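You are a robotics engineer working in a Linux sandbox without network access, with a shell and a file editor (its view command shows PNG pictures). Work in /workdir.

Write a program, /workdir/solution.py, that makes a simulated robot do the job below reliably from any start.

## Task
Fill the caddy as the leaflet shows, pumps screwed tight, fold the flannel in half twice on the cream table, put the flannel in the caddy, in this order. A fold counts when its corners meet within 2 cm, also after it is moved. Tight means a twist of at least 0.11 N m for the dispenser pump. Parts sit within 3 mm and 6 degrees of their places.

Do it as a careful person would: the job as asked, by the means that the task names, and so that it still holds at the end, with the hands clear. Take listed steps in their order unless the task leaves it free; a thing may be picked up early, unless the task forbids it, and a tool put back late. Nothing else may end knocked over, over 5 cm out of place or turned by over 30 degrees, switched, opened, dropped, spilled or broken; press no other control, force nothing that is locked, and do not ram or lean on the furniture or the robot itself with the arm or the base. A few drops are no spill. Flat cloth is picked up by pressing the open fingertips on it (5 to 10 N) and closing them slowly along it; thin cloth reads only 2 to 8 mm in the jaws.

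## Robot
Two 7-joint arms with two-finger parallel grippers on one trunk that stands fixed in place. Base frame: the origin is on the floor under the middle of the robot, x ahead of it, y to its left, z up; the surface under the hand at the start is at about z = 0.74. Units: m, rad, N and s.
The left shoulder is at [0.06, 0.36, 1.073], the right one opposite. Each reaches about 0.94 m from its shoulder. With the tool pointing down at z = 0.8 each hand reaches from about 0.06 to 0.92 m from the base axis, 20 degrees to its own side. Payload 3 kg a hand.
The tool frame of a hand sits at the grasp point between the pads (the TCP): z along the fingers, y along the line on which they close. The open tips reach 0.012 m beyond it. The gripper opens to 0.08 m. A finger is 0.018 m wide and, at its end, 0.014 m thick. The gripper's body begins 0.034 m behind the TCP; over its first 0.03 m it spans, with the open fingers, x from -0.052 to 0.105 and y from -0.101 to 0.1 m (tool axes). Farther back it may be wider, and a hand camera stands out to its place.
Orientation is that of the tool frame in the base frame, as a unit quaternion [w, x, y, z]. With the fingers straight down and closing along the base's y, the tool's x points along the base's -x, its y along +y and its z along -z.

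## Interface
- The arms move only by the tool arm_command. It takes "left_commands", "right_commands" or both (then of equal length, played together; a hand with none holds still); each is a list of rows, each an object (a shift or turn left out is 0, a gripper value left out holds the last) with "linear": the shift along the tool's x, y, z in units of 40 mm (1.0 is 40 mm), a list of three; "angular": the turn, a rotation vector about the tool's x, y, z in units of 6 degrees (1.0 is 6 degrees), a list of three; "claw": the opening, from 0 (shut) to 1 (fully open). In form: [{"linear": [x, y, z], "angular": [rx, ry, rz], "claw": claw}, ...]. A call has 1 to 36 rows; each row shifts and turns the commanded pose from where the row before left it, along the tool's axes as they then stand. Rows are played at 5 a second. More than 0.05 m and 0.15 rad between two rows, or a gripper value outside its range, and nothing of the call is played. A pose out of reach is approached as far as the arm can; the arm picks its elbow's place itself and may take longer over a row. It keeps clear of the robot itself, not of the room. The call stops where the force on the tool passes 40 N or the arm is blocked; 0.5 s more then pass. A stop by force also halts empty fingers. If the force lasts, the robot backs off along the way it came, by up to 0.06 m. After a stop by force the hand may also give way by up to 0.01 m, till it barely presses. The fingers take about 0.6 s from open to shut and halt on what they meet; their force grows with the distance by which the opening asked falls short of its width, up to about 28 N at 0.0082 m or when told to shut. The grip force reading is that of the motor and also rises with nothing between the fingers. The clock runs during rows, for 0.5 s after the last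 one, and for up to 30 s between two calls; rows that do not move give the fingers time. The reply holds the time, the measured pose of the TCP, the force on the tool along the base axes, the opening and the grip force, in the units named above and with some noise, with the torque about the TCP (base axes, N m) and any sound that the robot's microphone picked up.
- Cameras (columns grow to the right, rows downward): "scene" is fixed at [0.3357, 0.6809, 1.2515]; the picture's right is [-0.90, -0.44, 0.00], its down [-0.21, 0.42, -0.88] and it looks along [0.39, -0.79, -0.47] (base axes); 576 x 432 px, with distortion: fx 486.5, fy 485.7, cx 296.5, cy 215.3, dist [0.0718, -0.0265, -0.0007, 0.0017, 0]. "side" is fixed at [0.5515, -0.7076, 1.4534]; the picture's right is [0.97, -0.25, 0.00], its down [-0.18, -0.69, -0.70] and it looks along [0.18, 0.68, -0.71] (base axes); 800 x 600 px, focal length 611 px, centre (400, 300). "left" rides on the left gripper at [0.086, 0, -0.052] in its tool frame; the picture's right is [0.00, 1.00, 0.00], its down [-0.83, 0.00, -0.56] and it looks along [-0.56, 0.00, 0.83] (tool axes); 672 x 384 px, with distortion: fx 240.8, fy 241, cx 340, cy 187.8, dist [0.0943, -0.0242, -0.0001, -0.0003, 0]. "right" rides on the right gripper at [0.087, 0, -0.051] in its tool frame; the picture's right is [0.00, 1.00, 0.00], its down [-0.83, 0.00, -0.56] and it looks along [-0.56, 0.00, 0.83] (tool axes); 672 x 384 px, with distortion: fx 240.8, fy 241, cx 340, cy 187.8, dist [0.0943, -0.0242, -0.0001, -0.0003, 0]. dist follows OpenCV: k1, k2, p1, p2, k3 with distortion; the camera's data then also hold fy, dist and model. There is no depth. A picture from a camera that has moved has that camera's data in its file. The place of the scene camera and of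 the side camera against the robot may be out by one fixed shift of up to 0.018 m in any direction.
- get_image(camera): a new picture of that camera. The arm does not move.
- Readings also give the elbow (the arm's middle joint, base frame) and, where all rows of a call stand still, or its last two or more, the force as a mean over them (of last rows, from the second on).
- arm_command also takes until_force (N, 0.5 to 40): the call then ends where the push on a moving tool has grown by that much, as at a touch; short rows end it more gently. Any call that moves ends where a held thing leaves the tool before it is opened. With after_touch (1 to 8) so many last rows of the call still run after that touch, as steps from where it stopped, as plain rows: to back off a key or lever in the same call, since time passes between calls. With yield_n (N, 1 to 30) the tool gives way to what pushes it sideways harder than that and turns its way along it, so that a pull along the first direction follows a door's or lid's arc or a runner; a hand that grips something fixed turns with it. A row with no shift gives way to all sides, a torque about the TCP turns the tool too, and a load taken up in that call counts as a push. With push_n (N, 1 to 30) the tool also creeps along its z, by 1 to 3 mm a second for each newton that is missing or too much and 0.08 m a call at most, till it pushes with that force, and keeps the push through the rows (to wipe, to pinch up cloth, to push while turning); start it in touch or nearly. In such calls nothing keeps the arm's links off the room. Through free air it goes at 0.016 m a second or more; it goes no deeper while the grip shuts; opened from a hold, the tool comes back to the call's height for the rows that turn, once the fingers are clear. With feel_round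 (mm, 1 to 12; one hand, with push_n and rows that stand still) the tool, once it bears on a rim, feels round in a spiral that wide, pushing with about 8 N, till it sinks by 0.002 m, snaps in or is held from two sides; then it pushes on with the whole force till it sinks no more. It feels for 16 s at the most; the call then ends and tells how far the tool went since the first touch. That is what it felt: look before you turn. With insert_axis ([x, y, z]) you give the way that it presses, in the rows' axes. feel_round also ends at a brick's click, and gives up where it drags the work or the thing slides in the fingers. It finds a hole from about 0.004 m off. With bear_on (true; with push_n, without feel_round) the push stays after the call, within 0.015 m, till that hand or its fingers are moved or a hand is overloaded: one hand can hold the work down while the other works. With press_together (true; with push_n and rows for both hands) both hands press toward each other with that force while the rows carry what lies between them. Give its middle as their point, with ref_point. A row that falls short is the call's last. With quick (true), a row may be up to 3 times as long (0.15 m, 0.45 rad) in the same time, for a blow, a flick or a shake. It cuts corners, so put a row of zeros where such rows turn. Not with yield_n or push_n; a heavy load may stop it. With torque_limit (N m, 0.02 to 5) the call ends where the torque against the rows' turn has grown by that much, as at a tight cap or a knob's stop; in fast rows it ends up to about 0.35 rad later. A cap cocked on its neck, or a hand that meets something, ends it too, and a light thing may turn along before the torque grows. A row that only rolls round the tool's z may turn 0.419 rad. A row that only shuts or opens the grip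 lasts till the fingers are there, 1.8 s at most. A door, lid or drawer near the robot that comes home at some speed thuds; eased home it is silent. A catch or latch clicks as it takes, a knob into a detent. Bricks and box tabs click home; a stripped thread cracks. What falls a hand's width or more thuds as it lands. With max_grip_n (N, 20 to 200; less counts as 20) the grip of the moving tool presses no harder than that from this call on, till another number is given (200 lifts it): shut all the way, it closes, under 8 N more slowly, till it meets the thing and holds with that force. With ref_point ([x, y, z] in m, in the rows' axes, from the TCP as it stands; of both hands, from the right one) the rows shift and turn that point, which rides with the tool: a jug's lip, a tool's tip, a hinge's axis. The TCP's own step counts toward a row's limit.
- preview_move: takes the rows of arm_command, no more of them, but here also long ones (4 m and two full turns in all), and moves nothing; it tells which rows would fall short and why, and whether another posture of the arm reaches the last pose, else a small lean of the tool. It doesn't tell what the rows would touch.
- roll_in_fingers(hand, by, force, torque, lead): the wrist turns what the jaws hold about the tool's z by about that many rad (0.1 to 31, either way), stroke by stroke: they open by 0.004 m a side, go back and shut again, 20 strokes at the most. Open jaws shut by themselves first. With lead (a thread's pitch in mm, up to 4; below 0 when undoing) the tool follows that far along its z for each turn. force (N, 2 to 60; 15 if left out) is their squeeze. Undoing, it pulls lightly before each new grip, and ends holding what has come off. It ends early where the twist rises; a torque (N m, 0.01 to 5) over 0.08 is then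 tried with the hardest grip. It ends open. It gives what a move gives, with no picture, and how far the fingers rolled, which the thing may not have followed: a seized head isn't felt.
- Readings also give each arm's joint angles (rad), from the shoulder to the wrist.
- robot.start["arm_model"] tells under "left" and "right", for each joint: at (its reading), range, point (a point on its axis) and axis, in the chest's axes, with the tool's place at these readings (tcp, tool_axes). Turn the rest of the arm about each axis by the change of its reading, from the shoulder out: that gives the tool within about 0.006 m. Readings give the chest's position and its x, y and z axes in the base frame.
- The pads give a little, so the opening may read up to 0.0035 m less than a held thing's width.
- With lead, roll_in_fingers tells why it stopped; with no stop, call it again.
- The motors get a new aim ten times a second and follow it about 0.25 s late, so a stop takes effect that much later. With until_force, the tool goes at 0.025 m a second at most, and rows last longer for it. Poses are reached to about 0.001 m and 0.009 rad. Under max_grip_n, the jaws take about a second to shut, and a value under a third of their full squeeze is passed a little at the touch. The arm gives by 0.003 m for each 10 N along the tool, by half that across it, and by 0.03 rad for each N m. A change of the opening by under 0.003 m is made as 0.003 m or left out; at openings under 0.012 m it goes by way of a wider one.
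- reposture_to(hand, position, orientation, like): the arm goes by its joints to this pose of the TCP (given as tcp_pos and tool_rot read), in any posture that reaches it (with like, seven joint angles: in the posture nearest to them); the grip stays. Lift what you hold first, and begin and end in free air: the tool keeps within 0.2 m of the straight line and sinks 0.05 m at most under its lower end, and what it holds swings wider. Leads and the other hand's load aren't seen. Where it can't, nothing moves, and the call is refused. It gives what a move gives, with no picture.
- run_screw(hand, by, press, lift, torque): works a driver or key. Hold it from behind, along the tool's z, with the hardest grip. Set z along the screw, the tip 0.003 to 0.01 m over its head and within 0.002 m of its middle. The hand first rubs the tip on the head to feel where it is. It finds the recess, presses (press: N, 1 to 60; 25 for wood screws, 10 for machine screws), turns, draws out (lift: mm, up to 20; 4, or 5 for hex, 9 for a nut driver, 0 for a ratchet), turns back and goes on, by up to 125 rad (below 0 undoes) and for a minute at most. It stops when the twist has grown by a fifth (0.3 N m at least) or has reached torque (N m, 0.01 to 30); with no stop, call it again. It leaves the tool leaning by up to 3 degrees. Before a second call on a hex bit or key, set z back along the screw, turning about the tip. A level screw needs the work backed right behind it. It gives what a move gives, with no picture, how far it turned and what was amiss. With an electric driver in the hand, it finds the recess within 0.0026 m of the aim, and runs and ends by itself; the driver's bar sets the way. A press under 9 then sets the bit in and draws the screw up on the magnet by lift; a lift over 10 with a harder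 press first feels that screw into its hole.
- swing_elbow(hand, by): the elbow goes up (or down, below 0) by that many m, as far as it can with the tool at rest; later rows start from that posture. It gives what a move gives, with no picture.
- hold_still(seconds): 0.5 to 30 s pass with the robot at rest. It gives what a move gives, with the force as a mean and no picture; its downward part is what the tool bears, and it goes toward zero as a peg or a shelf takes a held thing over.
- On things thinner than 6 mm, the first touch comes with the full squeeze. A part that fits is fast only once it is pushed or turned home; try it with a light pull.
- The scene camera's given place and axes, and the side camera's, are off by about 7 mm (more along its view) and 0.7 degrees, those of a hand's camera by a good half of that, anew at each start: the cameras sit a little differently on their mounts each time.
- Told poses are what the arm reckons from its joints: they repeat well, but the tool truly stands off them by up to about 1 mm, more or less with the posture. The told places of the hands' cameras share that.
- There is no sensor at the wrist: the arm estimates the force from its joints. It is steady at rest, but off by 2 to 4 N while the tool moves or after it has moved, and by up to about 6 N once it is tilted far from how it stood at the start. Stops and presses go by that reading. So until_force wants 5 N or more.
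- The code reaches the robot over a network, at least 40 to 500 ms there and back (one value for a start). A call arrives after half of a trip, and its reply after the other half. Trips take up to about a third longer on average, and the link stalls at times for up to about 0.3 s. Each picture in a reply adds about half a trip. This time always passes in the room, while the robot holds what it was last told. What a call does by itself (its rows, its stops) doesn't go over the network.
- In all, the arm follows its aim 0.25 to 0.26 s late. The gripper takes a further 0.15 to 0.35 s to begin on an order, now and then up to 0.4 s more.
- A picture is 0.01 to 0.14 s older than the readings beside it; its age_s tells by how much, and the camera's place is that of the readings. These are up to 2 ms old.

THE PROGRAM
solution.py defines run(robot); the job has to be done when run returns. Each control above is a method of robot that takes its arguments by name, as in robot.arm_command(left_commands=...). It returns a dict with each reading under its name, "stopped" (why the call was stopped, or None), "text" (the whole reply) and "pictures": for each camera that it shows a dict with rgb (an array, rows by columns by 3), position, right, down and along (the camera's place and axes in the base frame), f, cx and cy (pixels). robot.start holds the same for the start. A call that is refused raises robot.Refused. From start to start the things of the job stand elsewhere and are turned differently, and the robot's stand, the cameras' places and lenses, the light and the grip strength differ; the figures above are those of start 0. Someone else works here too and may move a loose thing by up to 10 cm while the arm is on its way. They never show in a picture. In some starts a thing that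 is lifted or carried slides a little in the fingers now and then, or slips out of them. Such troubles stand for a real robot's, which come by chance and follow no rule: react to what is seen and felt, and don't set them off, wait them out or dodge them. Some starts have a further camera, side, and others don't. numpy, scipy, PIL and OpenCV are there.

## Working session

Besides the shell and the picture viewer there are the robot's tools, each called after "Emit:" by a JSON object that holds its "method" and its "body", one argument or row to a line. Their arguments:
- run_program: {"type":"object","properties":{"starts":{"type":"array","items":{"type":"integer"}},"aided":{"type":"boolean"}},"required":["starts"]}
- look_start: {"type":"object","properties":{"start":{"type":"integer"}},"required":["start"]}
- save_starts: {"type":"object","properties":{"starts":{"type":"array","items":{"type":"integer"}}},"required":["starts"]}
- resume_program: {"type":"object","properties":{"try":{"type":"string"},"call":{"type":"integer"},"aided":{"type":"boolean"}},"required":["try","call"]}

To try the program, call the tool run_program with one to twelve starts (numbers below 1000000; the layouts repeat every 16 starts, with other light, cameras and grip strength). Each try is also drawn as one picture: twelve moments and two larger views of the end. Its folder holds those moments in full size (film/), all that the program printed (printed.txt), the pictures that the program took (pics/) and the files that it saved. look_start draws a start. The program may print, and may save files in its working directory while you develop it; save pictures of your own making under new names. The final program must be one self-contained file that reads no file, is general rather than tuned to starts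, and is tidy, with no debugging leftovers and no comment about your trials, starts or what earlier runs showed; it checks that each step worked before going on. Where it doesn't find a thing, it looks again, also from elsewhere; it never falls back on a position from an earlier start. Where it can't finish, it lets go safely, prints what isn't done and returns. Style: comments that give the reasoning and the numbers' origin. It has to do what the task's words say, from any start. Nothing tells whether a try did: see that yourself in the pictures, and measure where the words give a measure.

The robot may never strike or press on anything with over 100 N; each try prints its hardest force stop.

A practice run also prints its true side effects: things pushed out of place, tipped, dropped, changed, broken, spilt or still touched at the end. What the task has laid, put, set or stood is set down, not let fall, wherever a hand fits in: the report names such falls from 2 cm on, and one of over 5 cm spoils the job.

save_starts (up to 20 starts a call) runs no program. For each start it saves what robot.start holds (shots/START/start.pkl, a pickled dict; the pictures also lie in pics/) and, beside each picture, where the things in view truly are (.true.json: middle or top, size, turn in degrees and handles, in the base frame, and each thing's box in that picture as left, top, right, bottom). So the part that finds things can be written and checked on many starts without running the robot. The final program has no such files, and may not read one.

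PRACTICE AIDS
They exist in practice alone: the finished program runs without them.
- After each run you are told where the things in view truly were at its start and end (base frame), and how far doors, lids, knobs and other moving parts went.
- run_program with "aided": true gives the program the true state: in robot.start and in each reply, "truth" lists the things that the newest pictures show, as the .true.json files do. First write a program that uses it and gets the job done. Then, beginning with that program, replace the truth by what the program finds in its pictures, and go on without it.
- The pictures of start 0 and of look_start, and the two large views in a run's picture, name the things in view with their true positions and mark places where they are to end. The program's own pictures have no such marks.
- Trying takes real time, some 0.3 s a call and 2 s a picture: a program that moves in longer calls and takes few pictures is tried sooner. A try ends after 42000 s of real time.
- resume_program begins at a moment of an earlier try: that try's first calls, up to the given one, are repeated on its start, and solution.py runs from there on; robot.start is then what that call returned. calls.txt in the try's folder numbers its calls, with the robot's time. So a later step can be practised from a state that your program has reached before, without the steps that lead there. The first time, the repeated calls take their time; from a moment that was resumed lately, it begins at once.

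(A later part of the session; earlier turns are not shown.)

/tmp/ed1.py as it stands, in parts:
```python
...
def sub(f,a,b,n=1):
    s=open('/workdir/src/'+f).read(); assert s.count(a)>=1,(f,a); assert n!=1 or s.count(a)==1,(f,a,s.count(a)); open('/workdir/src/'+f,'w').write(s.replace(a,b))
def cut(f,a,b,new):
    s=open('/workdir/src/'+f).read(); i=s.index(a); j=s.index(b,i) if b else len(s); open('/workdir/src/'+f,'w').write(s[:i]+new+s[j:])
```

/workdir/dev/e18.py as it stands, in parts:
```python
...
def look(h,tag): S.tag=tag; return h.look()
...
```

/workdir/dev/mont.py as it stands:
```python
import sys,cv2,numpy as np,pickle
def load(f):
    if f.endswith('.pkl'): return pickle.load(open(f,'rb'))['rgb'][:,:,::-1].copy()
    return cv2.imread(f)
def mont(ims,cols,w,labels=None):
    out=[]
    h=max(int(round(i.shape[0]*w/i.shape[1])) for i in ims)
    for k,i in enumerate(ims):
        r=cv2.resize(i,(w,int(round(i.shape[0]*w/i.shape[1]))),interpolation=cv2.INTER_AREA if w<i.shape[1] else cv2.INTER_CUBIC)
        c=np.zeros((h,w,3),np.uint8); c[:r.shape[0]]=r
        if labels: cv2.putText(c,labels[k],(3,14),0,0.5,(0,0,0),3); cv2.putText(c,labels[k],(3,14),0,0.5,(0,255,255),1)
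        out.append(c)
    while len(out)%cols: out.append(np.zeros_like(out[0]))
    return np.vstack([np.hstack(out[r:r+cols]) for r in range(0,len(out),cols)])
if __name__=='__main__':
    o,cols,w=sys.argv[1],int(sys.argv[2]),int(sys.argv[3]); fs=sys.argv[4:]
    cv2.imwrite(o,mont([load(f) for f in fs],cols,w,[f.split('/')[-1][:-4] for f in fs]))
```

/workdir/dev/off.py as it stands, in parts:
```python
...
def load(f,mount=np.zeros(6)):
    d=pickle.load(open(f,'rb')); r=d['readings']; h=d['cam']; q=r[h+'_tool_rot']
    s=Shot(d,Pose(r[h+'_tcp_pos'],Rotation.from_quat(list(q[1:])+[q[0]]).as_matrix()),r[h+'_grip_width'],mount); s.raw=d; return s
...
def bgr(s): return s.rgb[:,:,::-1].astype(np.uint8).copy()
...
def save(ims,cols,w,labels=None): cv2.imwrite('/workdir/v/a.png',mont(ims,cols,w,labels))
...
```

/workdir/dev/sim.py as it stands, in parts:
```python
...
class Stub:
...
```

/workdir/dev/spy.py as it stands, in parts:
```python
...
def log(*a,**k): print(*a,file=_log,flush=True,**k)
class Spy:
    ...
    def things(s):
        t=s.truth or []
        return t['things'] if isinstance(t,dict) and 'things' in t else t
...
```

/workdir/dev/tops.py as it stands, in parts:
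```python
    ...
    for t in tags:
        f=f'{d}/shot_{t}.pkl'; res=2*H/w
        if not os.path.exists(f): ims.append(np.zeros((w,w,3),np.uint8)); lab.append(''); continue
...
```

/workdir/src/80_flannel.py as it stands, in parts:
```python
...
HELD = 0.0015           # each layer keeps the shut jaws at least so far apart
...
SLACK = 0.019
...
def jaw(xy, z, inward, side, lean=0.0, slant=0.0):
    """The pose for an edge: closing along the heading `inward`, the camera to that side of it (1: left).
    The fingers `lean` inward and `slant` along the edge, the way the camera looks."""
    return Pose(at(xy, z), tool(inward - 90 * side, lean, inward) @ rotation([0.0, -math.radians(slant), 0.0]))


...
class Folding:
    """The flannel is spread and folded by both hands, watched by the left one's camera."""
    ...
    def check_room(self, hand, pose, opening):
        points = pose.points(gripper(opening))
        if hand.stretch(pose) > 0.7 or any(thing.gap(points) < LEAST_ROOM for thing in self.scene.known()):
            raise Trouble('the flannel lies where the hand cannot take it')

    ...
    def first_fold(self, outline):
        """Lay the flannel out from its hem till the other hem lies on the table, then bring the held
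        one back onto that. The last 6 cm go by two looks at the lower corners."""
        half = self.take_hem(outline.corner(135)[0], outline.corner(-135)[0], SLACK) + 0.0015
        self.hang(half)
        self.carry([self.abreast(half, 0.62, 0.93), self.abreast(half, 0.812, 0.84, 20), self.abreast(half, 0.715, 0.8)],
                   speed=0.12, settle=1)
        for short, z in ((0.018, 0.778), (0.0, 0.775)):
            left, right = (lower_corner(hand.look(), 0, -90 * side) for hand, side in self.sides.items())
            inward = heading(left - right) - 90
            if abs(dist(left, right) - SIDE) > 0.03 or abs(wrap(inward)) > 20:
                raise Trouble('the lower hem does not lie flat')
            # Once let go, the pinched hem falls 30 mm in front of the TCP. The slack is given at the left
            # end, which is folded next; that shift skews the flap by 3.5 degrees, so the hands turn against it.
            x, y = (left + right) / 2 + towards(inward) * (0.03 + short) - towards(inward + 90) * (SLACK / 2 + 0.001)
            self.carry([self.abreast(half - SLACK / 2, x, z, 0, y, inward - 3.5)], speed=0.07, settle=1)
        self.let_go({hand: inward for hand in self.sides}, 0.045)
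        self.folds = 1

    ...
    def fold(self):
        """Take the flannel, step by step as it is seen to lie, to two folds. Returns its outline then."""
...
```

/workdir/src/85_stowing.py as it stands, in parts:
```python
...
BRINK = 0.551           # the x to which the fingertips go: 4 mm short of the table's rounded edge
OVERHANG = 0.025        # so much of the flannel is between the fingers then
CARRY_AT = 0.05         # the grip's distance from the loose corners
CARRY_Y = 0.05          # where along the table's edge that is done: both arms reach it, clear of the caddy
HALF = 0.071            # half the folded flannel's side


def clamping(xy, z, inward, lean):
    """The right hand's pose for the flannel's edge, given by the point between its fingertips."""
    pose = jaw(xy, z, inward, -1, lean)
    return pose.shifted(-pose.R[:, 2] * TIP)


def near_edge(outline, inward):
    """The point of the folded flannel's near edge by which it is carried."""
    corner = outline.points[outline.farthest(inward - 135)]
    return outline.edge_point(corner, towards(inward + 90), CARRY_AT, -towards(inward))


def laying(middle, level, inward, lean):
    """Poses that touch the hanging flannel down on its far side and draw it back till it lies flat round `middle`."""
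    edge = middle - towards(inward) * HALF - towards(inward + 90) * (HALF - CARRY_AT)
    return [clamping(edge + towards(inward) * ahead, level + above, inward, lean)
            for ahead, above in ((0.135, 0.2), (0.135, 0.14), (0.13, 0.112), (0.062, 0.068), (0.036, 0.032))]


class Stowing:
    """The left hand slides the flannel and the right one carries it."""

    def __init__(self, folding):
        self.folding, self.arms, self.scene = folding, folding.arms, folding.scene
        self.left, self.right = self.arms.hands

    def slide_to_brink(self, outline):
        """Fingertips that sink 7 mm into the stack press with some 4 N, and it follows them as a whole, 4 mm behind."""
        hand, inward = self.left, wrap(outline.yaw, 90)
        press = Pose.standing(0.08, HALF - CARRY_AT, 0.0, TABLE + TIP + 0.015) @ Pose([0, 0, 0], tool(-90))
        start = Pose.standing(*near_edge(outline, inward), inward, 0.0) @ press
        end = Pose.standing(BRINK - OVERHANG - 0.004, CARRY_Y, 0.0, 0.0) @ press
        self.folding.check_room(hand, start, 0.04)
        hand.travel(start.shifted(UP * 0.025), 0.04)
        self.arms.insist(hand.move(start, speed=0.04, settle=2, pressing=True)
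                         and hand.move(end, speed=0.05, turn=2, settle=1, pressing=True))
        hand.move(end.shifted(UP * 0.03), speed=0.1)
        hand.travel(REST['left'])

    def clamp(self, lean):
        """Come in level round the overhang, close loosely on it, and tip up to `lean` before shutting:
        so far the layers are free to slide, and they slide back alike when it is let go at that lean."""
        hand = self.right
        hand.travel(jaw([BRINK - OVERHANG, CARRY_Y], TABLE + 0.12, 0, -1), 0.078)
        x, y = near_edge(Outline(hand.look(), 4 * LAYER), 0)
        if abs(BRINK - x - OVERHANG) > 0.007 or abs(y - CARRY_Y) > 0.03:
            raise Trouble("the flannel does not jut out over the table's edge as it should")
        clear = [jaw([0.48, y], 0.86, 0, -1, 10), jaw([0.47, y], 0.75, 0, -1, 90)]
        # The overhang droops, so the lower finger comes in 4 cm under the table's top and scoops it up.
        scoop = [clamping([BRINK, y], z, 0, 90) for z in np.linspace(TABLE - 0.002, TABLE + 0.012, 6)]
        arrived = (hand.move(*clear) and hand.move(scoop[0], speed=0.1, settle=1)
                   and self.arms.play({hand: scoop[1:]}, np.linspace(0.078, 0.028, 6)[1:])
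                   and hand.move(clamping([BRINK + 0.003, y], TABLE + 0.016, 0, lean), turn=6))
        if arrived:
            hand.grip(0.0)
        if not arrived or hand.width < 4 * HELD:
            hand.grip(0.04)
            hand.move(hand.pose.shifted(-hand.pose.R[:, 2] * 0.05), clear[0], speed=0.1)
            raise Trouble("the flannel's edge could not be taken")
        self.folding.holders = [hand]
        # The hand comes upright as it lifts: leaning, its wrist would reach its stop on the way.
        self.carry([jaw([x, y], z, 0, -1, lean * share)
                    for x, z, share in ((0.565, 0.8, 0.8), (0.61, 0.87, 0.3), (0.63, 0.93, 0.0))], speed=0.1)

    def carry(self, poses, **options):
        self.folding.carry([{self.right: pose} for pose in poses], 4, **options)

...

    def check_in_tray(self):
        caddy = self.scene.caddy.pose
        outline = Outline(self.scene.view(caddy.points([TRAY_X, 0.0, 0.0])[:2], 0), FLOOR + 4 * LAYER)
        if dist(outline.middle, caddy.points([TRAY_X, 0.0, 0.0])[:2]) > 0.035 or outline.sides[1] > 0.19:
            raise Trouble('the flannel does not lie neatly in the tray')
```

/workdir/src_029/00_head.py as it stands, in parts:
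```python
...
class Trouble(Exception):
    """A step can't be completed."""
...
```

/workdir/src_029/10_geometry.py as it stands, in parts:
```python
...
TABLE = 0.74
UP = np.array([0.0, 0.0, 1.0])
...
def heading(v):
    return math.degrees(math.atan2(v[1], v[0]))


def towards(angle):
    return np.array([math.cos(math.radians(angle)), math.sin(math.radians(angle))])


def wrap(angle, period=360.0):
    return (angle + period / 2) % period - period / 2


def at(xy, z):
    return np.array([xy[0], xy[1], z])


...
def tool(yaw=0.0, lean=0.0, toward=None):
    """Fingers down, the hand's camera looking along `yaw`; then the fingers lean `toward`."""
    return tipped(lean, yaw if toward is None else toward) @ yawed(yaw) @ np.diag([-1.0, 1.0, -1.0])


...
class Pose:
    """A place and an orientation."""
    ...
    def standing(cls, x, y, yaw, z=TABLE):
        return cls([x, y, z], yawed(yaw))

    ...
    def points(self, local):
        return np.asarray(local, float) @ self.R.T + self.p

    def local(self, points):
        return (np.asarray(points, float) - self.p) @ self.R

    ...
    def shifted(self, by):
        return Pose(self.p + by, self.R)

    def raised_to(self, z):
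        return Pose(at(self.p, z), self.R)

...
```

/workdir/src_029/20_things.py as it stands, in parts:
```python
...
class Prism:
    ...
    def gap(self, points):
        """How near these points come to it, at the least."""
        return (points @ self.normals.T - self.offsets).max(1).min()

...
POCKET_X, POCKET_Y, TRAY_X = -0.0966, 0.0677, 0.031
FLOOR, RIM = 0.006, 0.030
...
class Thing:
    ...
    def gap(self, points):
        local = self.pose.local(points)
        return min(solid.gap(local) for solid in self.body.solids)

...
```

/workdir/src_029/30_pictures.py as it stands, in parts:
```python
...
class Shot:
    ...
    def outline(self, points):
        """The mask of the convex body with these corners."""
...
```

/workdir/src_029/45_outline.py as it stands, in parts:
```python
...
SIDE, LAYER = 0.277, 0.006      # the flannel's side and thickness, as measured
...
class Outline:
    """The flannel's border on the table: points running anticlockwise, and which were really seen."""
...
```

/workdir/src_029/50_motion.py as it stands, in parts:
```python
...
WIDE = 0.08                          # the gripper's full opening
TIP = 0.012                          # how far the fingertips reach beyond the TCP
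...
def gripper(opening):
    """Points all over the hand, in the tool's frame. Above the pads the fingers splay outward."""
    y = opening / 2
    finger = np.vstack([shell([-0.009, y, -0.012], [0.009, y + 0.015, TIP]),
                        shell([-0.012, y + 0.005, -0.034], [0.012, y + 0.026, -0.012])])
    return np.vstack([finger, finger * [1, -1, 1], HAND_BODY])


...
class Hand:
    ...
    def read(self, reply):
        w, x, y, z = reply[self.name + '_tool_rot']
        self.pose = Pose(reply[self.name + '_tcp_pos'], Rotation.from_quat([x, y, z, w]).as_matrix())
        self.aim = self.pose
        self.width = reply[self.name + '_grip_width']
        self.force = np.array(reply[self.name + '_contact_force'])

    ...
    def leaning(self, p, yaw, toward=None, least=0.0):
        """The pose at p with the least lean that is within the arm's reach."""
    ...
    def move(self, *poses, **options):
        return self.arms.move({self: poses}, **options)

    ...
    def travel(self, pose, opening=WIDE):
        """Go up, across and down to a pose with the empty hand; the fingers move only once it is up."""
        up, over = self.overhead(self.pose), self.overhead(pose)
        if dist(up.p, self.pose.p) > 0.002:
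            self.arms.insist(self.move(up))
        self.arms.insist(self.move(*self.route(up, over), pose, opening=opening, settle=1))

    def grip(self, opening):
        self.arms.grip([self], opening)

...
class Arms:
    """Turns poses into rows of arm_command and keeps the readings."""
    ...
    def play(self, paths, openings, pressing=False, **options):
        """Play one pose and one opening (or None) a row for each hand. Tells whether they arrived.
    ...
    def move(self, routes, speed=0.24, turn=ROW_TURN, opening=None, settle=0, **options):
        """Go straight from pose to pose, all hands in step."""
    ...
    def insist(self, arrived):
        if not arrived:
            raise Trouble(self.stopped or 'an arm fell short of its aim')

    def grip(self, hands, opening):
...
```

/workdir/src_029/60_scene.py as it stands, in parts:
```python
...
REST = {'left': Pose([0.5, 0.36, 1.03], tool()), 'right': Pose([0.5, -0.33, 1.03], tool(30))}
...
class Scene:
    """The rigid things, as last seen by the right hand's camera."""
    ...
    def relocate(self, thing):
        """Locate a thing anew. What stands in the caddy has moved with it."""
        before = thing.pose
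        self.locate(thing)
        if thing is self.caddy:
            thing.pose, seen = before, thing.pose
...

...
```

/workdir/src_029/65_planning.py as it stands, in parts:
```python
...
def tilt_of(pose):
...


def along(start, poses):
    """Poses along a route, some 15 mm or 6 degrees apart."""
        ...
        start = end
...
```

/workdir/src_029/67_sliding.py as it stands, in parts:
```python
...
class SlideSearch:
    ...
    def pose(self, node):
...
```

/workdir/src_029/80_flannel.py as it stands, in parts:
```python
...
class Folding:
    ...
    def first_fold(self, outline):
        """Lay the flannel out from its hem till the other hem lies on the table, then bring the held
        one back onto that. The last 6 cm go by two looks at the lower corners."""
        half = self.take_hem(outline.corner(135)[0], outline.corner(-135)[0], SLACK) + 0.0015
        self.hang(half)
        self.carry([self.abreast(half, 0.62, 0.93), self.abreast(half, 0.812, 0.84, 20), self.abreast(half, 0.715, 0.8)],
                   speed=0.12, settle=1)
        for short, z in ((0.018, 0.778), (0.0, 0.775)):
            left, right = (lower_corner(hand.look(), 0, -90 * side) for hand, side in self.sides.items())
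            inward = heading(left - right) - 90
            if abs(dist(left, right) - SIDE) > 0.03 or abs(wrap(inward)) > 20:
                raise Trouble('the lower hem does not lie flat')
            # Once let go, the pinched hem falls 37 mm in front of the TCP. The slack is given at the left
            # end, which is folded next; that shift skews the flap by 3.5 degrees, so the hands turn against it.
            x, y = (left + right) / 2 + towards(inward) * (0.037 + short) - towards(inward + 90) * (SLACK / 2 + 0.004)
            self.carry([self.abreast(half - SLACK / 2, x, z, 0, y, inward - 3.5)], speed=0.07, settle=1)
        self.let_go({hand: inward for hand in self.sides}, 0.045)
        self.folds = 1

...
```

```bash
cd /workdir; cat /tmp/t5.py; ./py /tmp/t5.py 033;  ./py /tmp/t5.py 032; ./py /tmp/t5.py 031; nproc; uptime
```

```text
from off import *
import re
for d in runs(sys.argv[1]):
    L=open(d+'/log.txt').read()
    C=lambda t:[np.array(eval(m)) for m in re.findall(r'^'+t+r' cloth (\[\[.*\]\])',L,re.M)]
    if not C('fold'): print(d,'none'); continue
    f=C('fold')[-1]; o=np.argsort(-f[:,2]); f=f[o]; a=C('fold1')[-1][o]
    s='%3s %s L%4d%4d R%4d%4d yaw%3d |'%(d[23:],re.findall('SLACK (.*)',L)[0].ljust(5),*np.round((a[1]-a[0])[:2]*1000),*np.round((a[2]-a[3])[:2]*1000),round(heading(a[0]-a[3])-90))
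    lc=np.array(re.findall(r'lower corner \[(.*)\]',L)[-1].split(),float); s+=' seen%4d%4d c3mv%3d%3d'%(*np.round((lc-a[3,:2])*1000),*np.round((f[3]-a[3])[:2]*1000))
    for m,dep in zip(re.findall(r'STATE \S+ (\[\[.*\]\]) z',L),['']+re.findall(r"'depth': 0.0(\d)",L)): s+=' ||'+dep+' '.join('%4d%4d'%tuple(x) for x in eval(m))
    print(s)
  0 V0    L  -1 -28 R   6  -1 yaw -2 | seen  -1   2 c3mv -2  7 ||   6  -5    9  -2    6  -2
  4 V1    L  -1 -28 R  10  -2 yaw  0 | seen   0   4 c3mv  0  7 ||   5  -4    7   1    8  -4
  5 V2    L   5 -22 R   7  -2 yaw -2 | seen  -1   6 c3mv -1  8 ||   5  -7    9  -7    6  -5
 16 V3    L   6 -22 R   9  -4 yaw -1 | seen  -2   8 c3mv -1  8 ||   3  -1    9   0    8  -5
 20 V0    L   1 -23 R   8  -2 yaw -2 | seen   0   5 c3mv -1  8 ||   5  -7    7  -5    9  -8
 21 V1    L   5 -27 R   9   0 yaw -2 | seen   0   6 c3mv -1 10 ||   3  -6   11  -7    9  -3
 32 V2    L   1 -26 R  14  -6 yaw -2 | seen  -1   6 c3mv -1 10 ||  13   1    7  -5   13  -7
 36 V3    L   3 -21 R   5  -1 yaw -2 | seen   0   8 c3mv  0  8 ||   2  -5    5  -6    4  -2
 37 V0    L   6 -21 R   6   0 yaw -2 | seen   1   4 c3mv -1  8 ||   8 -10   16 -11    7  -4
 48 V1    L   5 -22 R   8   0 yaw -2 | seen   0   6 c3mv  0  7 ||   5  -1   10  -5    6  -1
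 52 V2    L   2 -22 R   8  -1 yaw -1 | seen  -2   6 c3mv -1  8 ||   6  -3    9  -5    7  -5
 53 V3    L   1 -24 R  11  -2 yaw -2 | seen   1   5 c3mv -1  9 ||   5 -10    9  -7   11  -5
  0 V0    L  -2 -23 R   6  -1 yaw -2 | seen   0   0 c3mv  0  6 ||   5 -11    3  -8    5  -4
  4 V1    L   7 -20 R   6   3 yaw -1 | seen  -1   8 c3mv -1  8 ||   3  -2    8  -2    5   2
2
 15:56:56 up 14:08,  0 users,  load average: 0.00, 0.00, 0.00Traceback (most recent call last):
  File "/tmp/t5.py", line 8, in <module>
    s='%3s %s L%4d%4d R%4d%4d yaw%3d |'%(d[23:],re.findall('SLACK (.*)',L)[0].ljust(5),*np.round((a[1]-a[0])[:2]*1000),*np.round((a[2]-a[3])[:2]*1000),round(heading(a[0]-a[3])-90))
                                                ~~~~~~~~~~~~~~~~~~~~~~~~~~^^^
IndexError: list index out of range
```

```bash
cd /workdir; sed -i "s/re.findall('SLACK (.\*)',L)\[0\]/(re.findall('SLACK (.*)',L)+[''])[0]/" /tmp/t5.py; ./py /tmp/t5.py 033; for k in 0 4 5 16; do grep -E "fold1 cloth|^fold cloth|lower corner" runs/033_start$k/log.txt | cut -c1-170; done; ls runs/033_start4
```

```text
  0       L  -8 -20 R   2  -3 yaw -1 | seen   0  -1 c3mv -1  6 ||   1  -2   -7  -3    1  -4
  4       L   0 -17 R  -2   0 yaw  0 | seen   1  -3 c3mv  0  5 ||   0  -7    2 -21   -3  -1
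  5       L   0 -19 R  -2   0 yaw -1 | seen  -1   0 c3mv -1  7 ||   0  -3    3 -16   -2  -1
 16       L  -2 -21 R   2   0 yaw  0 | seen  -1   5 c3mv -2  6 ||   0   1   -2  -3    2  -3
  lower corner [0.6069 0.2673]
  lower corner [ 0.6074 -0.0044]
  lower corner [0.609  0.2699]
  lower corner [ 0.6092 -0.0048]
fold1 cloth [[0.613, 0.27, 0.743], [0.605, 0.25, 0.747], [0.61, -0.009, 0.748], [0.608, -0.006, 0.743]] open 0.52 top 0.768 #63 t=109.6
  lower corner [ 0.6081 -0.0066]
fold cloth [[0.608, -0.002, 0.763], [0.6, -0.003, 0.757], [0.608, -0.004, 0.748], [0.607, 0.0, 0.743]] open 0.26 top 0.784 #80 t=135.3
  lower corner [0.6109 0.2753]
  lower corner [0.6099 0.0027]
  lower corner [0.6115 0.2757]
  lower corner [0.6124 0.0001]
fold1 cloth [[0.614, 0.277, 0.743], [0.614, 0.26, 0.751], [0.61, 0.0, 0.748], [0.612, 0.0, 0.743]] open 0.51 top 0.766 #62 t=109.9
  lower corner [ 0.6129 -0.0032]
fold cloth [[0.612, -0.002, 0.765], [0.614, -0.016, 0.753], [0.609, 0.004, 0.749], [0.612, 0.005, 0.743]] open 0.27 top 0.78 #79 t=133.7
  lower corner [0.6089 0.273 ]
  lower corner [ 0.6073 -0.001 ]
  lower corner [0.6095 0.2736]
  lower corner [ 0.6074 -0.0017]
fold1 cloth [[0.611, 0.273, 0.743], [0.611, 0.254, 0.749], [0.605, -0.003, 0.748], [0.607, -0.003, 0.743]] open 0.52 top 0.767 #62 t=132.0
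  lower corner [ 0.6057 -0.0027]
fold cloth [[0.606, 0.001, 0.765], [0.609, -0.012, 0.755], [0.604, 0.003, 0.749], [0.606, 0.004, 0.743]] open 0.27 top 0.783 #79 t=162.6
  lower corner [0.6082 0.2649]
  lower corner [ 0.6121 -0.0077]
  lower corner [0.6105 0.2668]
  lower corner [ 0.6129 -0.009 ]
fold1 cloth [[0.614, 0.269, 0.743], [0.612, 0.248, 0.749], [0.614, -0.01, 0.749], [0.612, -0.01, 0.743]] open 0.5 top 0.768 #62 t=132.5
  lower corner [ 0.6109 -0.0055]
fold cloth [[0.61, -0.003, 0.762], [0.608, -0.007, 0.755], [0.612, -0.007, 0.748], [0.61, -0.004, 0.743]] open 0.28 top 0.784 #79 t=163.6
calls.txt
film
film.png
log.txt
mounts.pkl
pics
printed.txt
rows.txt
shot_001.pkl
shot_002.pkl
shot_003.pkl
shot_004.pkl
shot_005.pkl
shot_006.pkl
shot_007.pkl
shot_008.pkl
shot_009.pkl
shot_010.pkl
shot_011.pkl
shot_012.pkl
shot_013.pkl
shot_014.pkl
shot_015.pkl
shot_016.pkl
shot_017.pkl
shot_018.pkl
shot_019.pkl
shot_020.pkl
shot_021.pkl
shot_022.pkl
shot_023.pkl
shot_024.pkl
shot_027.pkl
shot_028.pkl
shot_fold.pkl
shot_t0_x.pkl
shot_t0c.pkl
shot_t0l.pkl
shot_t0p.pkl
shot_t1_x.pkl
shot_t1c.pkl
shot_t1l.pkl
shot_t1p.pkl
shot_t2_x.pkl
shot_t2c.pkl
shot_t2l.pkl
shot_t2p.pkl
solution.py
```

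```bash
cd /workdir; for k in 4 0; do grep -E "shot|fold1" runs/033_start$k/log.txt | sed -n 16,32p | cut -c1-60 | tr '\n' ';'; echo; done; cat > /tmp/v3.py <<'E'
from off import *
import re
ims=[];lab=[]
for spec in sys.argv[1:]:
    d=f'/workdir/runs/{spec.split(":")[0]}_start{spec.split(":")[1]}'
    L=open(d+'/log.txt').read(); i=L.rindex('fold1 cloth')
    before=re.findall(r'shot (\S+)',L[:i])[-1:]; after=re.findall(r'shot (\S+)',L[i:])[:3]
    for t in before+after:
        im=bgr(load(f'{d}/shot_{t}.pkl'))[:,100:580]; ims.append(im); lab.append(spec+' '+t)
save(ims,4,440,lab)
E
./py /tmp/v3.py 033:4 033:5 033:0 033:16
```

```text
#46 shot 016 right;#54 shot 017 left;#55 shot 018 right;#57 shot 019 left;#58 shot 020 right;#62 shot 021 left;fold1 cloth [[0.614, 0.277, 0.743], [0.614, 0.26, 0.751], [0;#64 shot 022 left;#71 shot 023 left;#76 shot 024 left;#79 shot fold left;#87 shot t0c right;#89 shot 027 left;#91 shot 028 left;#99 shot t0c right;#105 shot t0p right;#109 shot t0l right;
#47 shot 016 right;#55 shot 017 left;#56 shot 018 right;#58 shot 019 left;#59 shot 020 right;#63 shot 021 left;fold1 cloth [[0.613, 0.27, 0.743], [0.605, 0.25, 0.747], [0.;#65 shot 022 left;#72 shot 023 left;#77 shot 024 left;#80 shot fold left;#88 shot t0c right;#94 shot t0p right;#98 shot t0l right;#104 shot t0_x left;#112 shot t1c right;#118 shot t1p right;
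```

View /workdir/v/a.png

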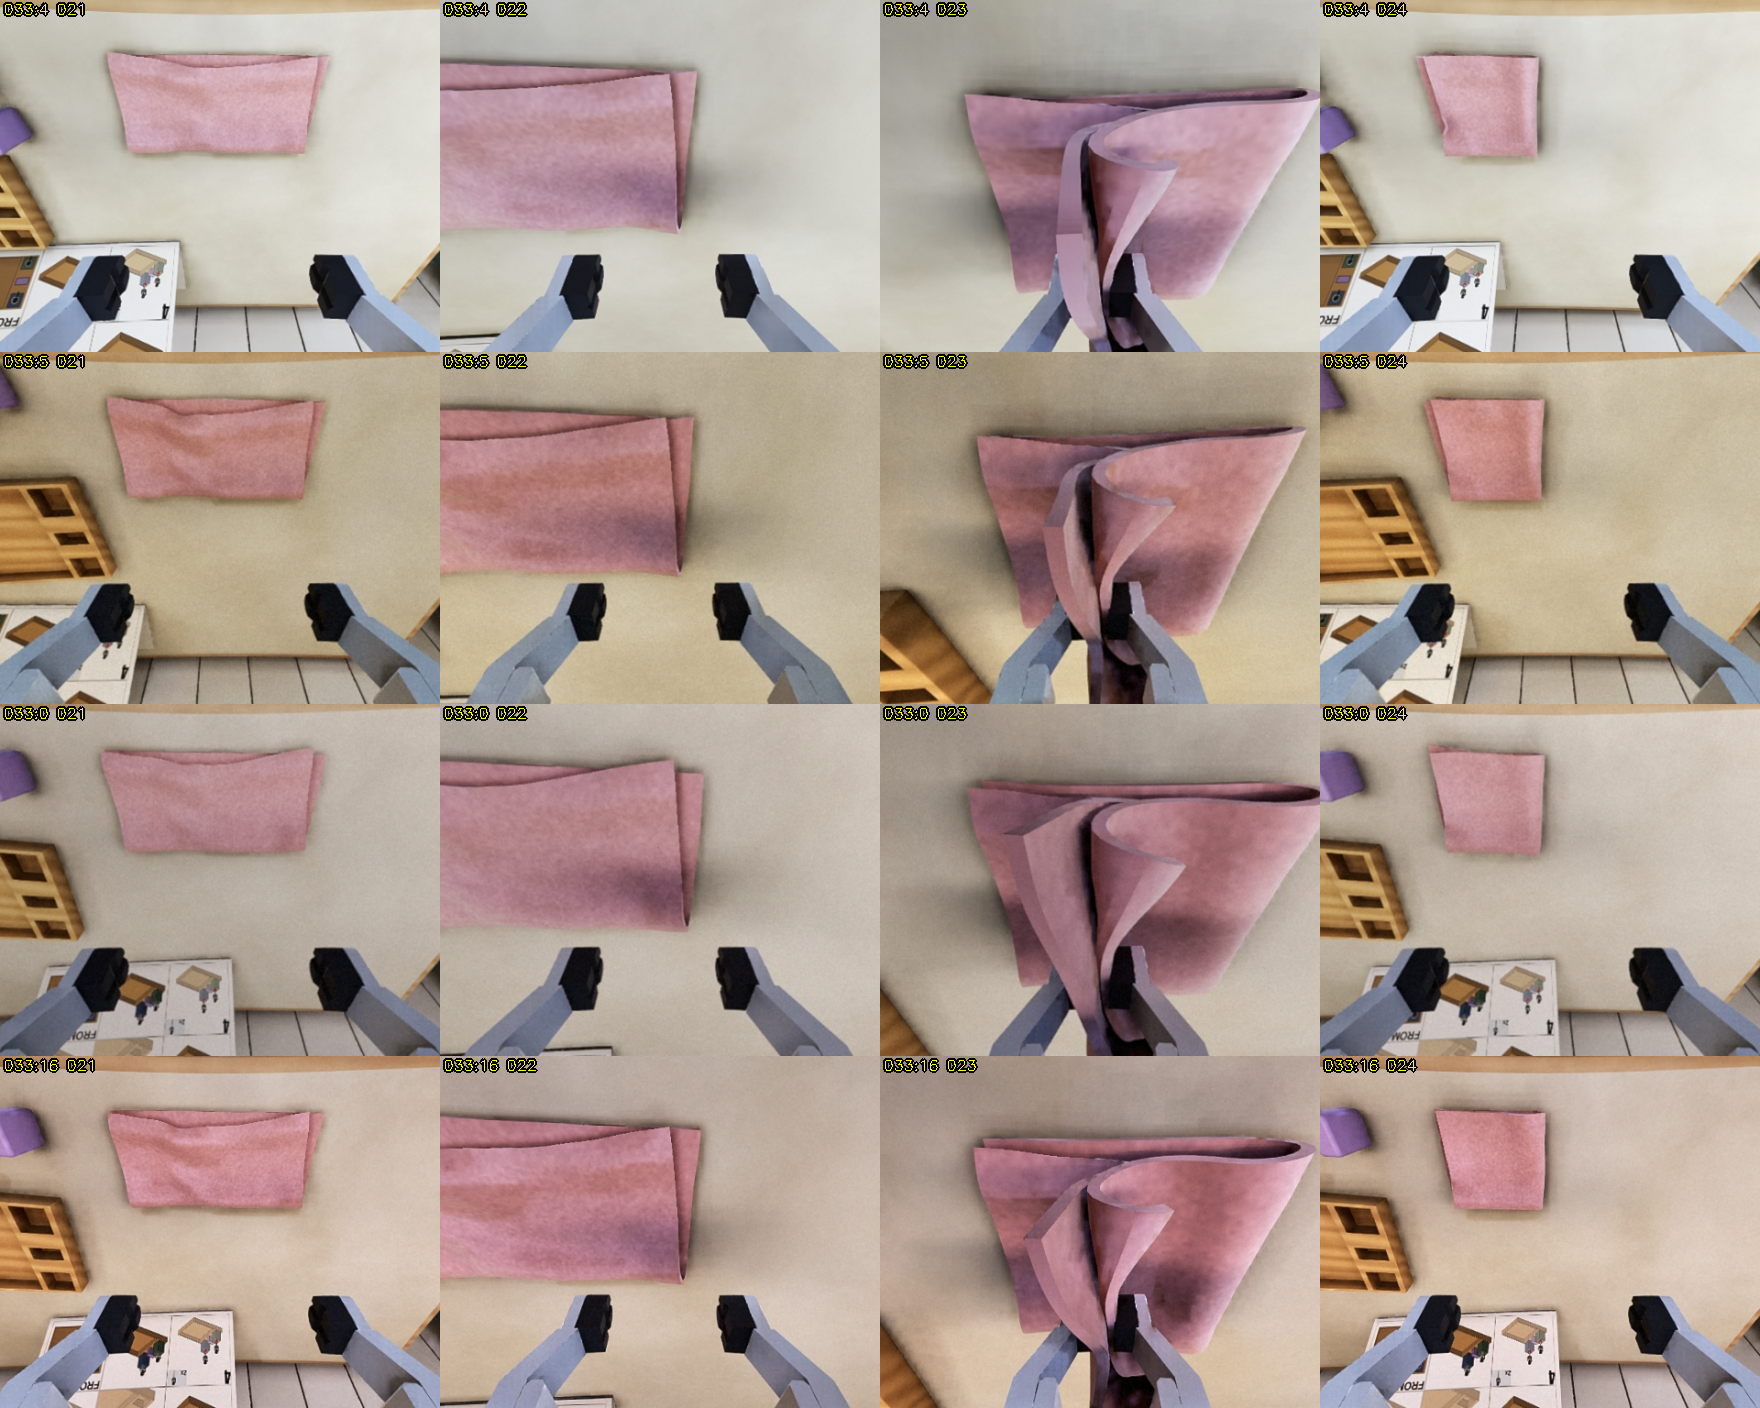

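```bash
cd /workdir; cat > /tmp/edit2.py <<'E'
exec(open('/tmp/ed1.py').read())
f='80_flannel.py'
sub(f,"(SLACK / 2 + 0.001)","(SLACK / 2 + 0.004)")
sub(f,"falls 30 mm","falls 32 mm"); sub(f,"(0.03 + short)","(0.032 + short)")
f='85_stowing.py'
sub(f,"OVERHANG = 0.025 ","OVERHANG = 0.028 ")
sub(f,"HALF = 0.071            # half the folded flannel's side\n","HALF = 0.071            # half the folded flannel's side\nLOOSE_GRIP, LET_GO = 0.028, 0.036     # openings: the four layers are 0.024 thick\n")
cut(f,"def laying(","class Stowing","")
cut(f,"    def slide_to_brink(","    def check_in_tray",'''    def slide_to_brink(self, outline):
        """Fingertips that sink 7 mm into the stack press with some 4 N, and it follows them as a whole."""
        hand, inward = self.left, wrap(outline.yaw, 90)
        press = Pose([0.08, HALF - CARRY_AT, TABLE + TIP + 0.015], tool(-90))
        start = Pose.standing(*near_edge(outline, inward), inward, 0.0) @ press
        end = press.shifted([BRINK - OVERHANG, CARRY_Y, 0.0])
        self.folding.check_room(hand, start, 0.04)
        hand.travel(start.shifted(UP * 0.025), 0.04)
        self.arms.insist(hand.move(start, speed=0.04, settle=2, pressing=True)
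                         and hand.move(end, speed=0.05, turn=2, settle=1, pressing=True))
        hand.move(end.shifted(UP * 0.03), speed=0.1)
        hand.travel(REST['left'])

    def clamp(self, lean):
        """Come in level round the overhang, close loosely on it, and tip up to `lean` before shutting.
        Till then the layers are free to slide, and they slide back alike when let go at that lean."""
        hand = self.right
        hand.travel(jaw([BRINK - OVERHANG, CARRY_Y], TABLE + 0.12, 0, -1))
        x, y = near_edge(Outline(hand.look(), 4 * LAYER), 0)
        if abs(BRINK - x - OVERHANG) > 0.008 or abs(y - CARRY_Y) > 0.03:
            raise Trouble("the flannel does not jut out over the table's edge as it should")
        clear = [jaw([0.48, y], 0.86, 0, -1, 10), jaw([0.47, y], 0.75, 0, -1, 90)]
        # The overhang droops, so the lower finger comes in 4 cm under the table's top and scoops it up.
        scoop = [clamping([BRINK, y], z, 0, 90) for z in np.linspace(TABLE - 0.002, TABLE + 0.012, 6)]
        arrived = (hand.move(*clear) and hand.move(scoop[0], speed=0.1, settle=1)
                   and self.arms.play({hand: scoop[1:]}, np.linspace(WIDE, LOOSE_GRIP, 6)[1:])
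                   and hand.move(clamping([BRINK + 0.003, y], TABLE + 0.016, 0, lean), turn=6))
        if arrived:
            hand.grip(0.0)
        if not arrived or hand.width < 4 * HELD:
            self.back_off()
            hand.move(clear[0])
            raise Trouble("the flannel's edge could not be taken")
        self.folding.holders = [hand]

    def carry(self, poses, **options):
        self.folding.carry([{self.right: pose} for pose in poses], 4, **options)

    def back_off(self):
        """Open a little and draw the fingers lengthwise off the edge, which then falls flat."""
        hand, self.folding.holders = self.right, []
        hand.grip(LET_GO)
        hand.move(hand.pose.shifted(hand.pose.R[:, 2] * -0.05), speed=0.05)

    def laying(self, middle, inward, lean):
        """Poses that touch the hanging flannel down on its far side and draw it back till it lies flat
        round `middle`. On the way it settles 8 mm to the right. They lean more where they must to reach."""
        edge = middle - towards(inward) * HALF - towards(inward + 90) * (HALF - CARRY_AT - 0.008)
        return [next(filter(self.right.reaches, (clamping(edge + towards(inward) * ahead, TABLE + FLOOR + above, inward, more)
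                                                 for more in range(lean, 50, 2))), None)
                for ahead, above in ((0.135, 0.2), (0.135, 0.14), (0.13, 0.112), (0.062, 0.068), (0.036, 0.032))]

    def way_into_tray(self):
        """The lean, and the laying, that keep the hand off the pumps and their holder. The tray has 2 cm
        to spare on each side; half of that may be used. Under 20 degrees the lowest layer is held ever shorter."""
        caddy, ways = self.scene.caddy.pose, []
        for lean, x, y, turn in itertools.product((20, 16, 12, 8), (0, -0.008), (0, 0.008), (0, -6, 6)):
            way = self.laying(caddy.points([TRAY_X + x, y, 0.0])[:2], caddy.yaw + 90 + turn, lean)
            if all(way):
                poses = [*along(way[0], way[1:] + [way[-1].shifted(way[-1].R[:, 2] * -0.05)])]
                room = min(self.scene.room(pose.points(gripper(LET_GO))) for pose in poses)
                ways.append((3000 * max(0.008 - room, 0) - lean + 200 * (y - x) + abs(turn) / 3, room, lean, way))
        _, room, lean, way = min(ways, key=lambda way: way[0], default=(0, 0, 0, None))
        if room <= 0:
            raise Trouble('the hand has no room over the tray')
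        return lean, way

    def stow(self):
        hand = self.right
        self.slide_to_brink(self.folding.fold())
        self.scene.relocate(self.scene.caddy)
        lean, way = self.way_into_tray()
        self.clamp(lean)
        # The hand follows the flannel's far side as it lifts, so that this isn't dragged over the edge.
        self.carry([jaw([x, hand.pose.p[1]], z, 0, -1, lean * share)
                    for x, z, share in ((0.565, 0.8, 0.8), (0.61, 0.87, 0.3), (0.63, 0.93, 0.0))], speed=0.1)
        # At 1.04 m its lower edge passes over the pumps.
        over = hand.leaning(at(way[0].xy, 1.04), heading(-way[0].R[:, 0]))
        self.carry([hand.pose.raised_to(1.04), over, *way[:2]], speed=0.15, settle=2)
        self.carry(way[2:], speed=0.07, settle=1)
        self.back_off()

''')
E
python3 /tmp/edit2.py
cat > /tmp/rel3.py <<'E'
import sys; sys.path.insert(0,'/tmp')
from ik import *
from sim import Stub
ends={**pickle.load(open('/tmp/ends0.pkl','rb')),**pickle.load(open('/tmp/ends1.pkl','rb'))}
st_=Stub(0); A=Arms(st_); h=A.right
for k in sorted(ends):
    sc=Scene(h); W=Stowing(Folding(A,sc)); t0=time.time()
    for t,(p,R) in zip(sc.things,ends[k]): t.pose=Pose(p,R)
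    C=sc.caddy.pose
    try: lean,way=W.way_into_tray()
    except Trouble as e: print(k,e); continue
    P=[*along(way[0], way[1:] + [way[-1].shifted(way[-1].R[:, 2] * -0.05)])]
    g={t.body.name[:6]:round(1000*min(t.gap(p.points(gripper(LET_GO))) for p in P)) for t in sc.things[:5]}
    print(k,lean,[round(tilt_of(p)) for p in way],C.local(way[-1].p),'turn %.0f'%wrap(heading(-way[-1].R[:,0])-C.yaw-180),g,'%.1fs'%(time.time()-t0))
E
./py /tmp/rel3.py
```

```text
0 20 [20, 20, 20, 20, 20] [ 0.03 -0.04  0.05] turn -6 {'caddy': 16, 'soap': 51, 'hand w': 45, 'hand l': 56, 'pump h': 14} 1.7s
1 20 [20, 20, 20, 20, 20] [ 0.04 -0.04  0.05] turn 0 {'caddy': 16, 'soap': 66, 'hand w': 66, 'hand l': 66, 'pump h': 12} 1.6s
2 20 [20, 20, 20, 20, 20] [ 0.04 -0.04  0.05] turn 0 {'caddy': 16, 'soap': 66, 'hand w': 66, 'hand l': 66, 'pump h': 89} 1.5s
3 20 [20, 20, 20, 20, 20] [ 0.04 -0.04  0.05] turn 0 {'caddy': 16, 'soap': 66, 'hand w': 66, 'hand l': 66, 'pump h': 57} 1.6s
4 20 [20, 20, 20, 20, 20] [ 0.04 -0.04  0.05] turn 0 {'caddy': 16, 'soap': 66, 'hand w': 66, 'hand l': 66, 'pump h': 27} 1.6s
5 20 [20, 20, 20, 20, 20] [ 0.04 -0.04  0.05] turn 0 {'caddy': 16, 'soap': 66, 'hand w': 66, 'hand l': 66, 'pump h': 26} 1.6s
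6 20 [20, 20, 20, 20, 20] [ 0.04 -0.04  0.05] turn 0 {'caddy': 16, 'soap': 66, 'hand w': 66, 'hand l': 66, 'pump h': 54} 1.6s
7 20 [20, 20, 20, 20, 20] [ 0.04 -0.04  0.05] turn 0 {'caddy': 16, 'soap': 66, 'hand w': 66, 'hand l': 66, 'pump h': 30} 1.6s
8 20 [20, 20, 20, 20, 20] [ 0.04 -0.04  0.05] turn 0 {'caddy': 16, 'soap': 66, 'hand w': 66, 'hand l': 66, 'pump h': 24} 1.6s
9 20 [20, 20, 20, 20, 20] [ 0.04 -0.03  0.05] turn 0 {'caddy': 16, 'soap': 66, 'hand w': 66, 'hand l': 66, 'pump h': 10} 1.6s
10 20 [20, 20, 20, 20, 20] [ 0.04 -0.04  0.05] turn 0 {'caddy': 16, 'soap': 66, 'hand w': 66, 'hand l': 66, 'pump h': 48} 1.5s
11 20 [20, 20, 20, 20, 20] [ 0.04 -0.04  0.05] turn 0 {'caddy': 16, 'soap': 66, 'hand w': 66, 'hand l': 66, 'pump h': 32} 1.5s
12 20 [20, 20, 20, 20, 20] [ 0.04 -0.04  0.05] turn 0 {'caddy': 16, 'soap': 66, 'hand w': 66, 'hand l': 66, 'pump h': 49} 1.5s
13 16 [16, 16, 16, 16, 16] [ 0.04 -0.03  0.05] turn 0 {'caddy': 19, 'soap': 66, 'hand w': 66, 'hand l': 66, 'pump h': 9} 1.5s
14 20 [20, 20, 20, 20, 20] [ 0.04 -0.04  0.05] turn 0 {'caddy': 16, 'soap': 66, 'hand w': 66, 'hand l': 66, 'pump h': 19} 1.5s
15 20 [20, 20, 20, 20, 20] [ 0.03 -0.04  0.05] turn -6 {'caddy': 16, 'soap': 51, 'hand w': 45, 'hand l': 56, 'pump h': 11} 1.5s
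16 20 [20, 20, 20, 20, 20] [ 0.04 -0.04  0.05] turn 0 {'caddy': 16, 'soap': 66, 'hand w': 66, 'hand l': 66, 'pump h': 70} 1.5s
17 20 [20, 20, 20, 20, 20] [ 0.04 -0.04  0.05] turn 0 {'caddy': 16, 'soap': 66, 'hand w': 66, 'hand l': 66, 'pump h': 74} 1.5s
18 20 [20, 20, 20, 20, 20] [ 0.04 -0.04  0.05] turn 0 {'caddy': 16, 'soap': 66, 'hand w': 66, 'hand l': 66, 'pump h': 29} 1.5s
19 20 [20, 20, 20, 20, 20] [ 0.04 -0.04  0.05] turn 0 {'caddy': 16, 'soap': 66, 'hand w': 66, 'hand l': 66, 'pump h': 51} 1.5s
20 20 [20, 20, 20, 20, 20] [ 0.04 -0.04  0.05] turn 0 {'caddy': 16, 'soap': 66, 'hand w': 66, 'hand l': 66, 'pump h': 58} 1.5s
21 20 [20, 20, 20, 20, 20] [ 0.04 -0.04  0.05] turn 0 {'caddy': 16, 'soap': 66, 'hand w': 66, 'hand l': 66, 'pump h': 21} 1.5s
22 20 [20, 20, 20, 20, 20] [ 0.04 -0.04  0.05] turn 0 {'caddy': 16, 'soap': 66, 'hand w': 66, 'hand l': 66, 'pump h': 114} 1.5s
23 20 [20, 20, 20, 20, 20] [ 0.04 -0.03  0.05] turn 0 {'caddy': 16, 'soap': 66, 'hand w': 66, 'hand l': 66, 'pump h': 8} 1.4s
24 20 [20, 20, 20, 20, 20] [ 0.04 -0.04  0.05] turn 0 {'caddy': 16, 'soap': 66, 'hand w': 66, 'hand l': 66, 'pump h': 46} 1.5s
25 20 [20, 20, 20, 20, 20] [ 0.04 -0.04  0.05] turn 0 {'caddy': 16, 'soap': 66, 'hand w': 66, 'hand l': 66, 'pump h': 40} 1.5s
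26 16 [16, 16, 16, 16, 16] [ 0.05 -0.03  0.05] turn 6 {'caddy': 19, 'soap': 66, 'hand w': 65, 'hand l': 63, 'pump h': 9} 1.5s
27 20 [20, 20, 20, 20, 20] [ 0.04 -0.04  0.05] turn -6 {'caddy': 16, 'soap': 58, 'hand w': 53, 'hand l': 63, 'pump h': 13} 1.5s
28 20 [20, 20, 20, 20, 20] [ 0.04 -0.04  0.05] turn 0 {'caddy': 16, 'soap': 66, 'hand w': 66, 'hand l': 66, 'pump h': 103} 1.5s
29 the hand has no room over the tray
30 20 [20, 20, 20, 20, 20] [ 0.04 -0.04  0.05] turn 0 {'caddy': 16, 'soap': 66, 'hand w': 66, 'hand l': 66, 'pump h': 79} 1.5s
31 20 [20, 20, 20, 20, 20] [ 0.04 -0.04  0.05] turn 0 {'caddy': 16, 'soap': 66, 'hand w': 66, 'hand l': 66, 'pump h': 24} 1.5s
```

```bash
cd /workdir; for d in runs/029_start*; do echo "== $d"; grep -E "STEP|reach|stopped|Trying|!" $d/log.txt | cut -c1-170 | head -24; done 2>/dev/null | head -150
```

```text
== runs/029_start0
#23 t=38.7 stopped in row 8 (left hand): the force on the tool changed by as much as was asked; the commanded pose now lies on the row's line, as far along as the tool go
STEP spread shot 10
#29 t=57.6 right hand out of reach, approached as far as the arm can: row 12 (row 12: the arm is stretched; short by 0.035 m and 0.07 rad)
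STEP spread shot 11
#32 t=65.2 right hand out of reach, approached as far as the arm can: row 12 (row 12: the arm is stretched; short by 0.037 m and 0.087 rad)
STEP lay_anew shot 12
STEP drag_out shot 13
STEP spread shot 15
STEP drag_out shot 18
STEP lay_anew shot 20
STEP drag_out shot 21
STEP spread shot 23
STEP drag_out shot 26
STEP spread shot 28
STEP drag_out shot 31
STEP lay_anew shot 33
STEP drag_out shot 34
STEP lay_anew shot 36
== runs/029_start16
#26 t=49.4 stopped in row 5 (left hand): the held thing left the tool; the commanded pose is now the measured one
STEP drag_out shot 22
STEP lay_anew shot 24
STEP drag_out shot 25
STEP lay_anew shot 27
STEP drag_out shot 28
STEP spread shot 31
STEP first_fold shot 34
STEP second_fold shot 41
== runs/029_start20
#24 t=45.4 stopped in row 9 (left hand): the force on the tool changed by as much as was asked; the commanded pose now lies on the row's line, as far along as the tool go
STEP drag_out shot 10
#34 t=65.9 stopped in row 3 (left hand): the held thing left the tool; the commanded pose is now the measured one
STEP spread shot 13
STEP spread shot 17
STEP first_fold shot 20
STEP second_fold shot 27
== runs/029_start21
#32 t=60.7 stopped in row 9 (left hand): the force on the tool changed by as much as was asked; the commanded pose now lies on the row's line, as far along as the tool go
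STEP drag_out shot 12
STEP lay_anew shot 14
STEP drag_out shot 15
STEP spread shot 17
#69 t=137.1 stopped in row 2 (left hand): the held thing left the tool; the commanded pose is now the measured one
STEP spread shot 20
STEP first_fold shot 23
STEP second_fold shot 30
== runs/029_start32
STEP drag_out shot 15
#55 t=119.1 stopped in row 2 (left hand): the force on the tool passed its limit at 45 N (the readings are from after the stop); the commanded pose is now the measured on
STEP lay_anew shot 17
STEP drag_out shot 18
STEP spread shot 20
#79 t=184.1 right hand out of reach, approached as far as the arm can: row 13 (row 13: the arm is stretched; short by 0.043 m and 0.14 rad)
STEP spread shot 21
#82 t=192.4 right hand out of reach, approached as far as the arm can: row 13 (row 13: the arm is stretched; short by 0.039 m and 0.122 rad)
STEP lay_anew shot 22
STEP drag_out shot 23
STEP spread shot 25
STEP drag_out shot 28
STEP spread shot 30
STEP drag_out shot 33
STEP spread shot 35
STEP first_fold shot 38
STEP second_fold shot 45
== runs/029_start36
STEP drag_out shot 22
#74 t=153.0 stopped in row 2 (left hand): the force on the tool passed its limit at 55 N (the readings are from after the stop); the commanded pose is now the measured on
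STEP lay_anew shot 24
STEP drag_out shot 25
STEP spread shot 27
STEP drag_out shot 30
STEP spread shot 32
STEP first_fold shot 35
STEP second_fold shot 42
== runs/029_start37
STEP drag_out shot 10
STEP spread shot 12
STEP drag_out shot 15
STEP lay_anew shot 17
STEP drag_out shot 18
STEP spread shot 20
STEP first_fold shot 23
STEP second_fold shot 30
== runs/029_start4
#32 t=62.1 stopped in row 9 (left hand): the force on the tool changed by as much as was asked; the commanded pose now lies on the row's line, as far along as the tool go
STEP drag_out shot 12
STEP lay_anew shot 15
STEP drag_out shot 16
STEP lay_anew shot 18
STEP drag_out shot 19
STEP spread shot 21
STEP first_fold shot 24
STEP second_fold shot 31
== runs/029_start48
STEP drag_out shot 12
STEP lay_anew shot 15
STEP drag_out shot 16
STEP spread shot 18
#67 t=151.1 right hand out of reach, approached as far as the arm can: row 12 (row 12: the arm is stretched; short by 0.006 m and 0.017 rad)
STEP first_fold shot 21
STEP second_fold shot 28
STEP drag_out shot 31
STEP lay_anew shot 33
STEP drag_out shot 34
STEP lay_anew shot 36
STEP drag_out shot 37
STEP lay_anew shot 40
STEP drag_out shot 41
STEP lay_anew shot 43
STEP drag_out shot 44
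== runs/029_start5
STEP drag_out shot 15
STEP spread shot 18
STEP drag_out shot 21
STEP spread shot 23
STEP first_fold shot 26
STEP second_fold shot 33
== runs/029_start52
STEP spread shot 15
#51 t=106.7 right hand out of reach, approached as far as the arm can: row 11 (row 11: the arm is stretched; short by 0.012 m and 0.035 rad)
STEP spread shot 16
#54 t=113.1 right hand out of reach, approached as far as the arm can: row 11 (row 11: the arm is stretched; short by 0.008 m and 0.017 rad)
STEP lay_anew shot 17
STEP drag_out shot 18
STEP spread shot 20
STEP drag_out shot 23
STEP spread shot 25
STEP first_fold shot 28
STEP second_fold shot 35
== runs/029_start53
#26 t=51.9 stopped in row 4 (left hand): the held thing left the tool; the commanded pose is now the measured one
```

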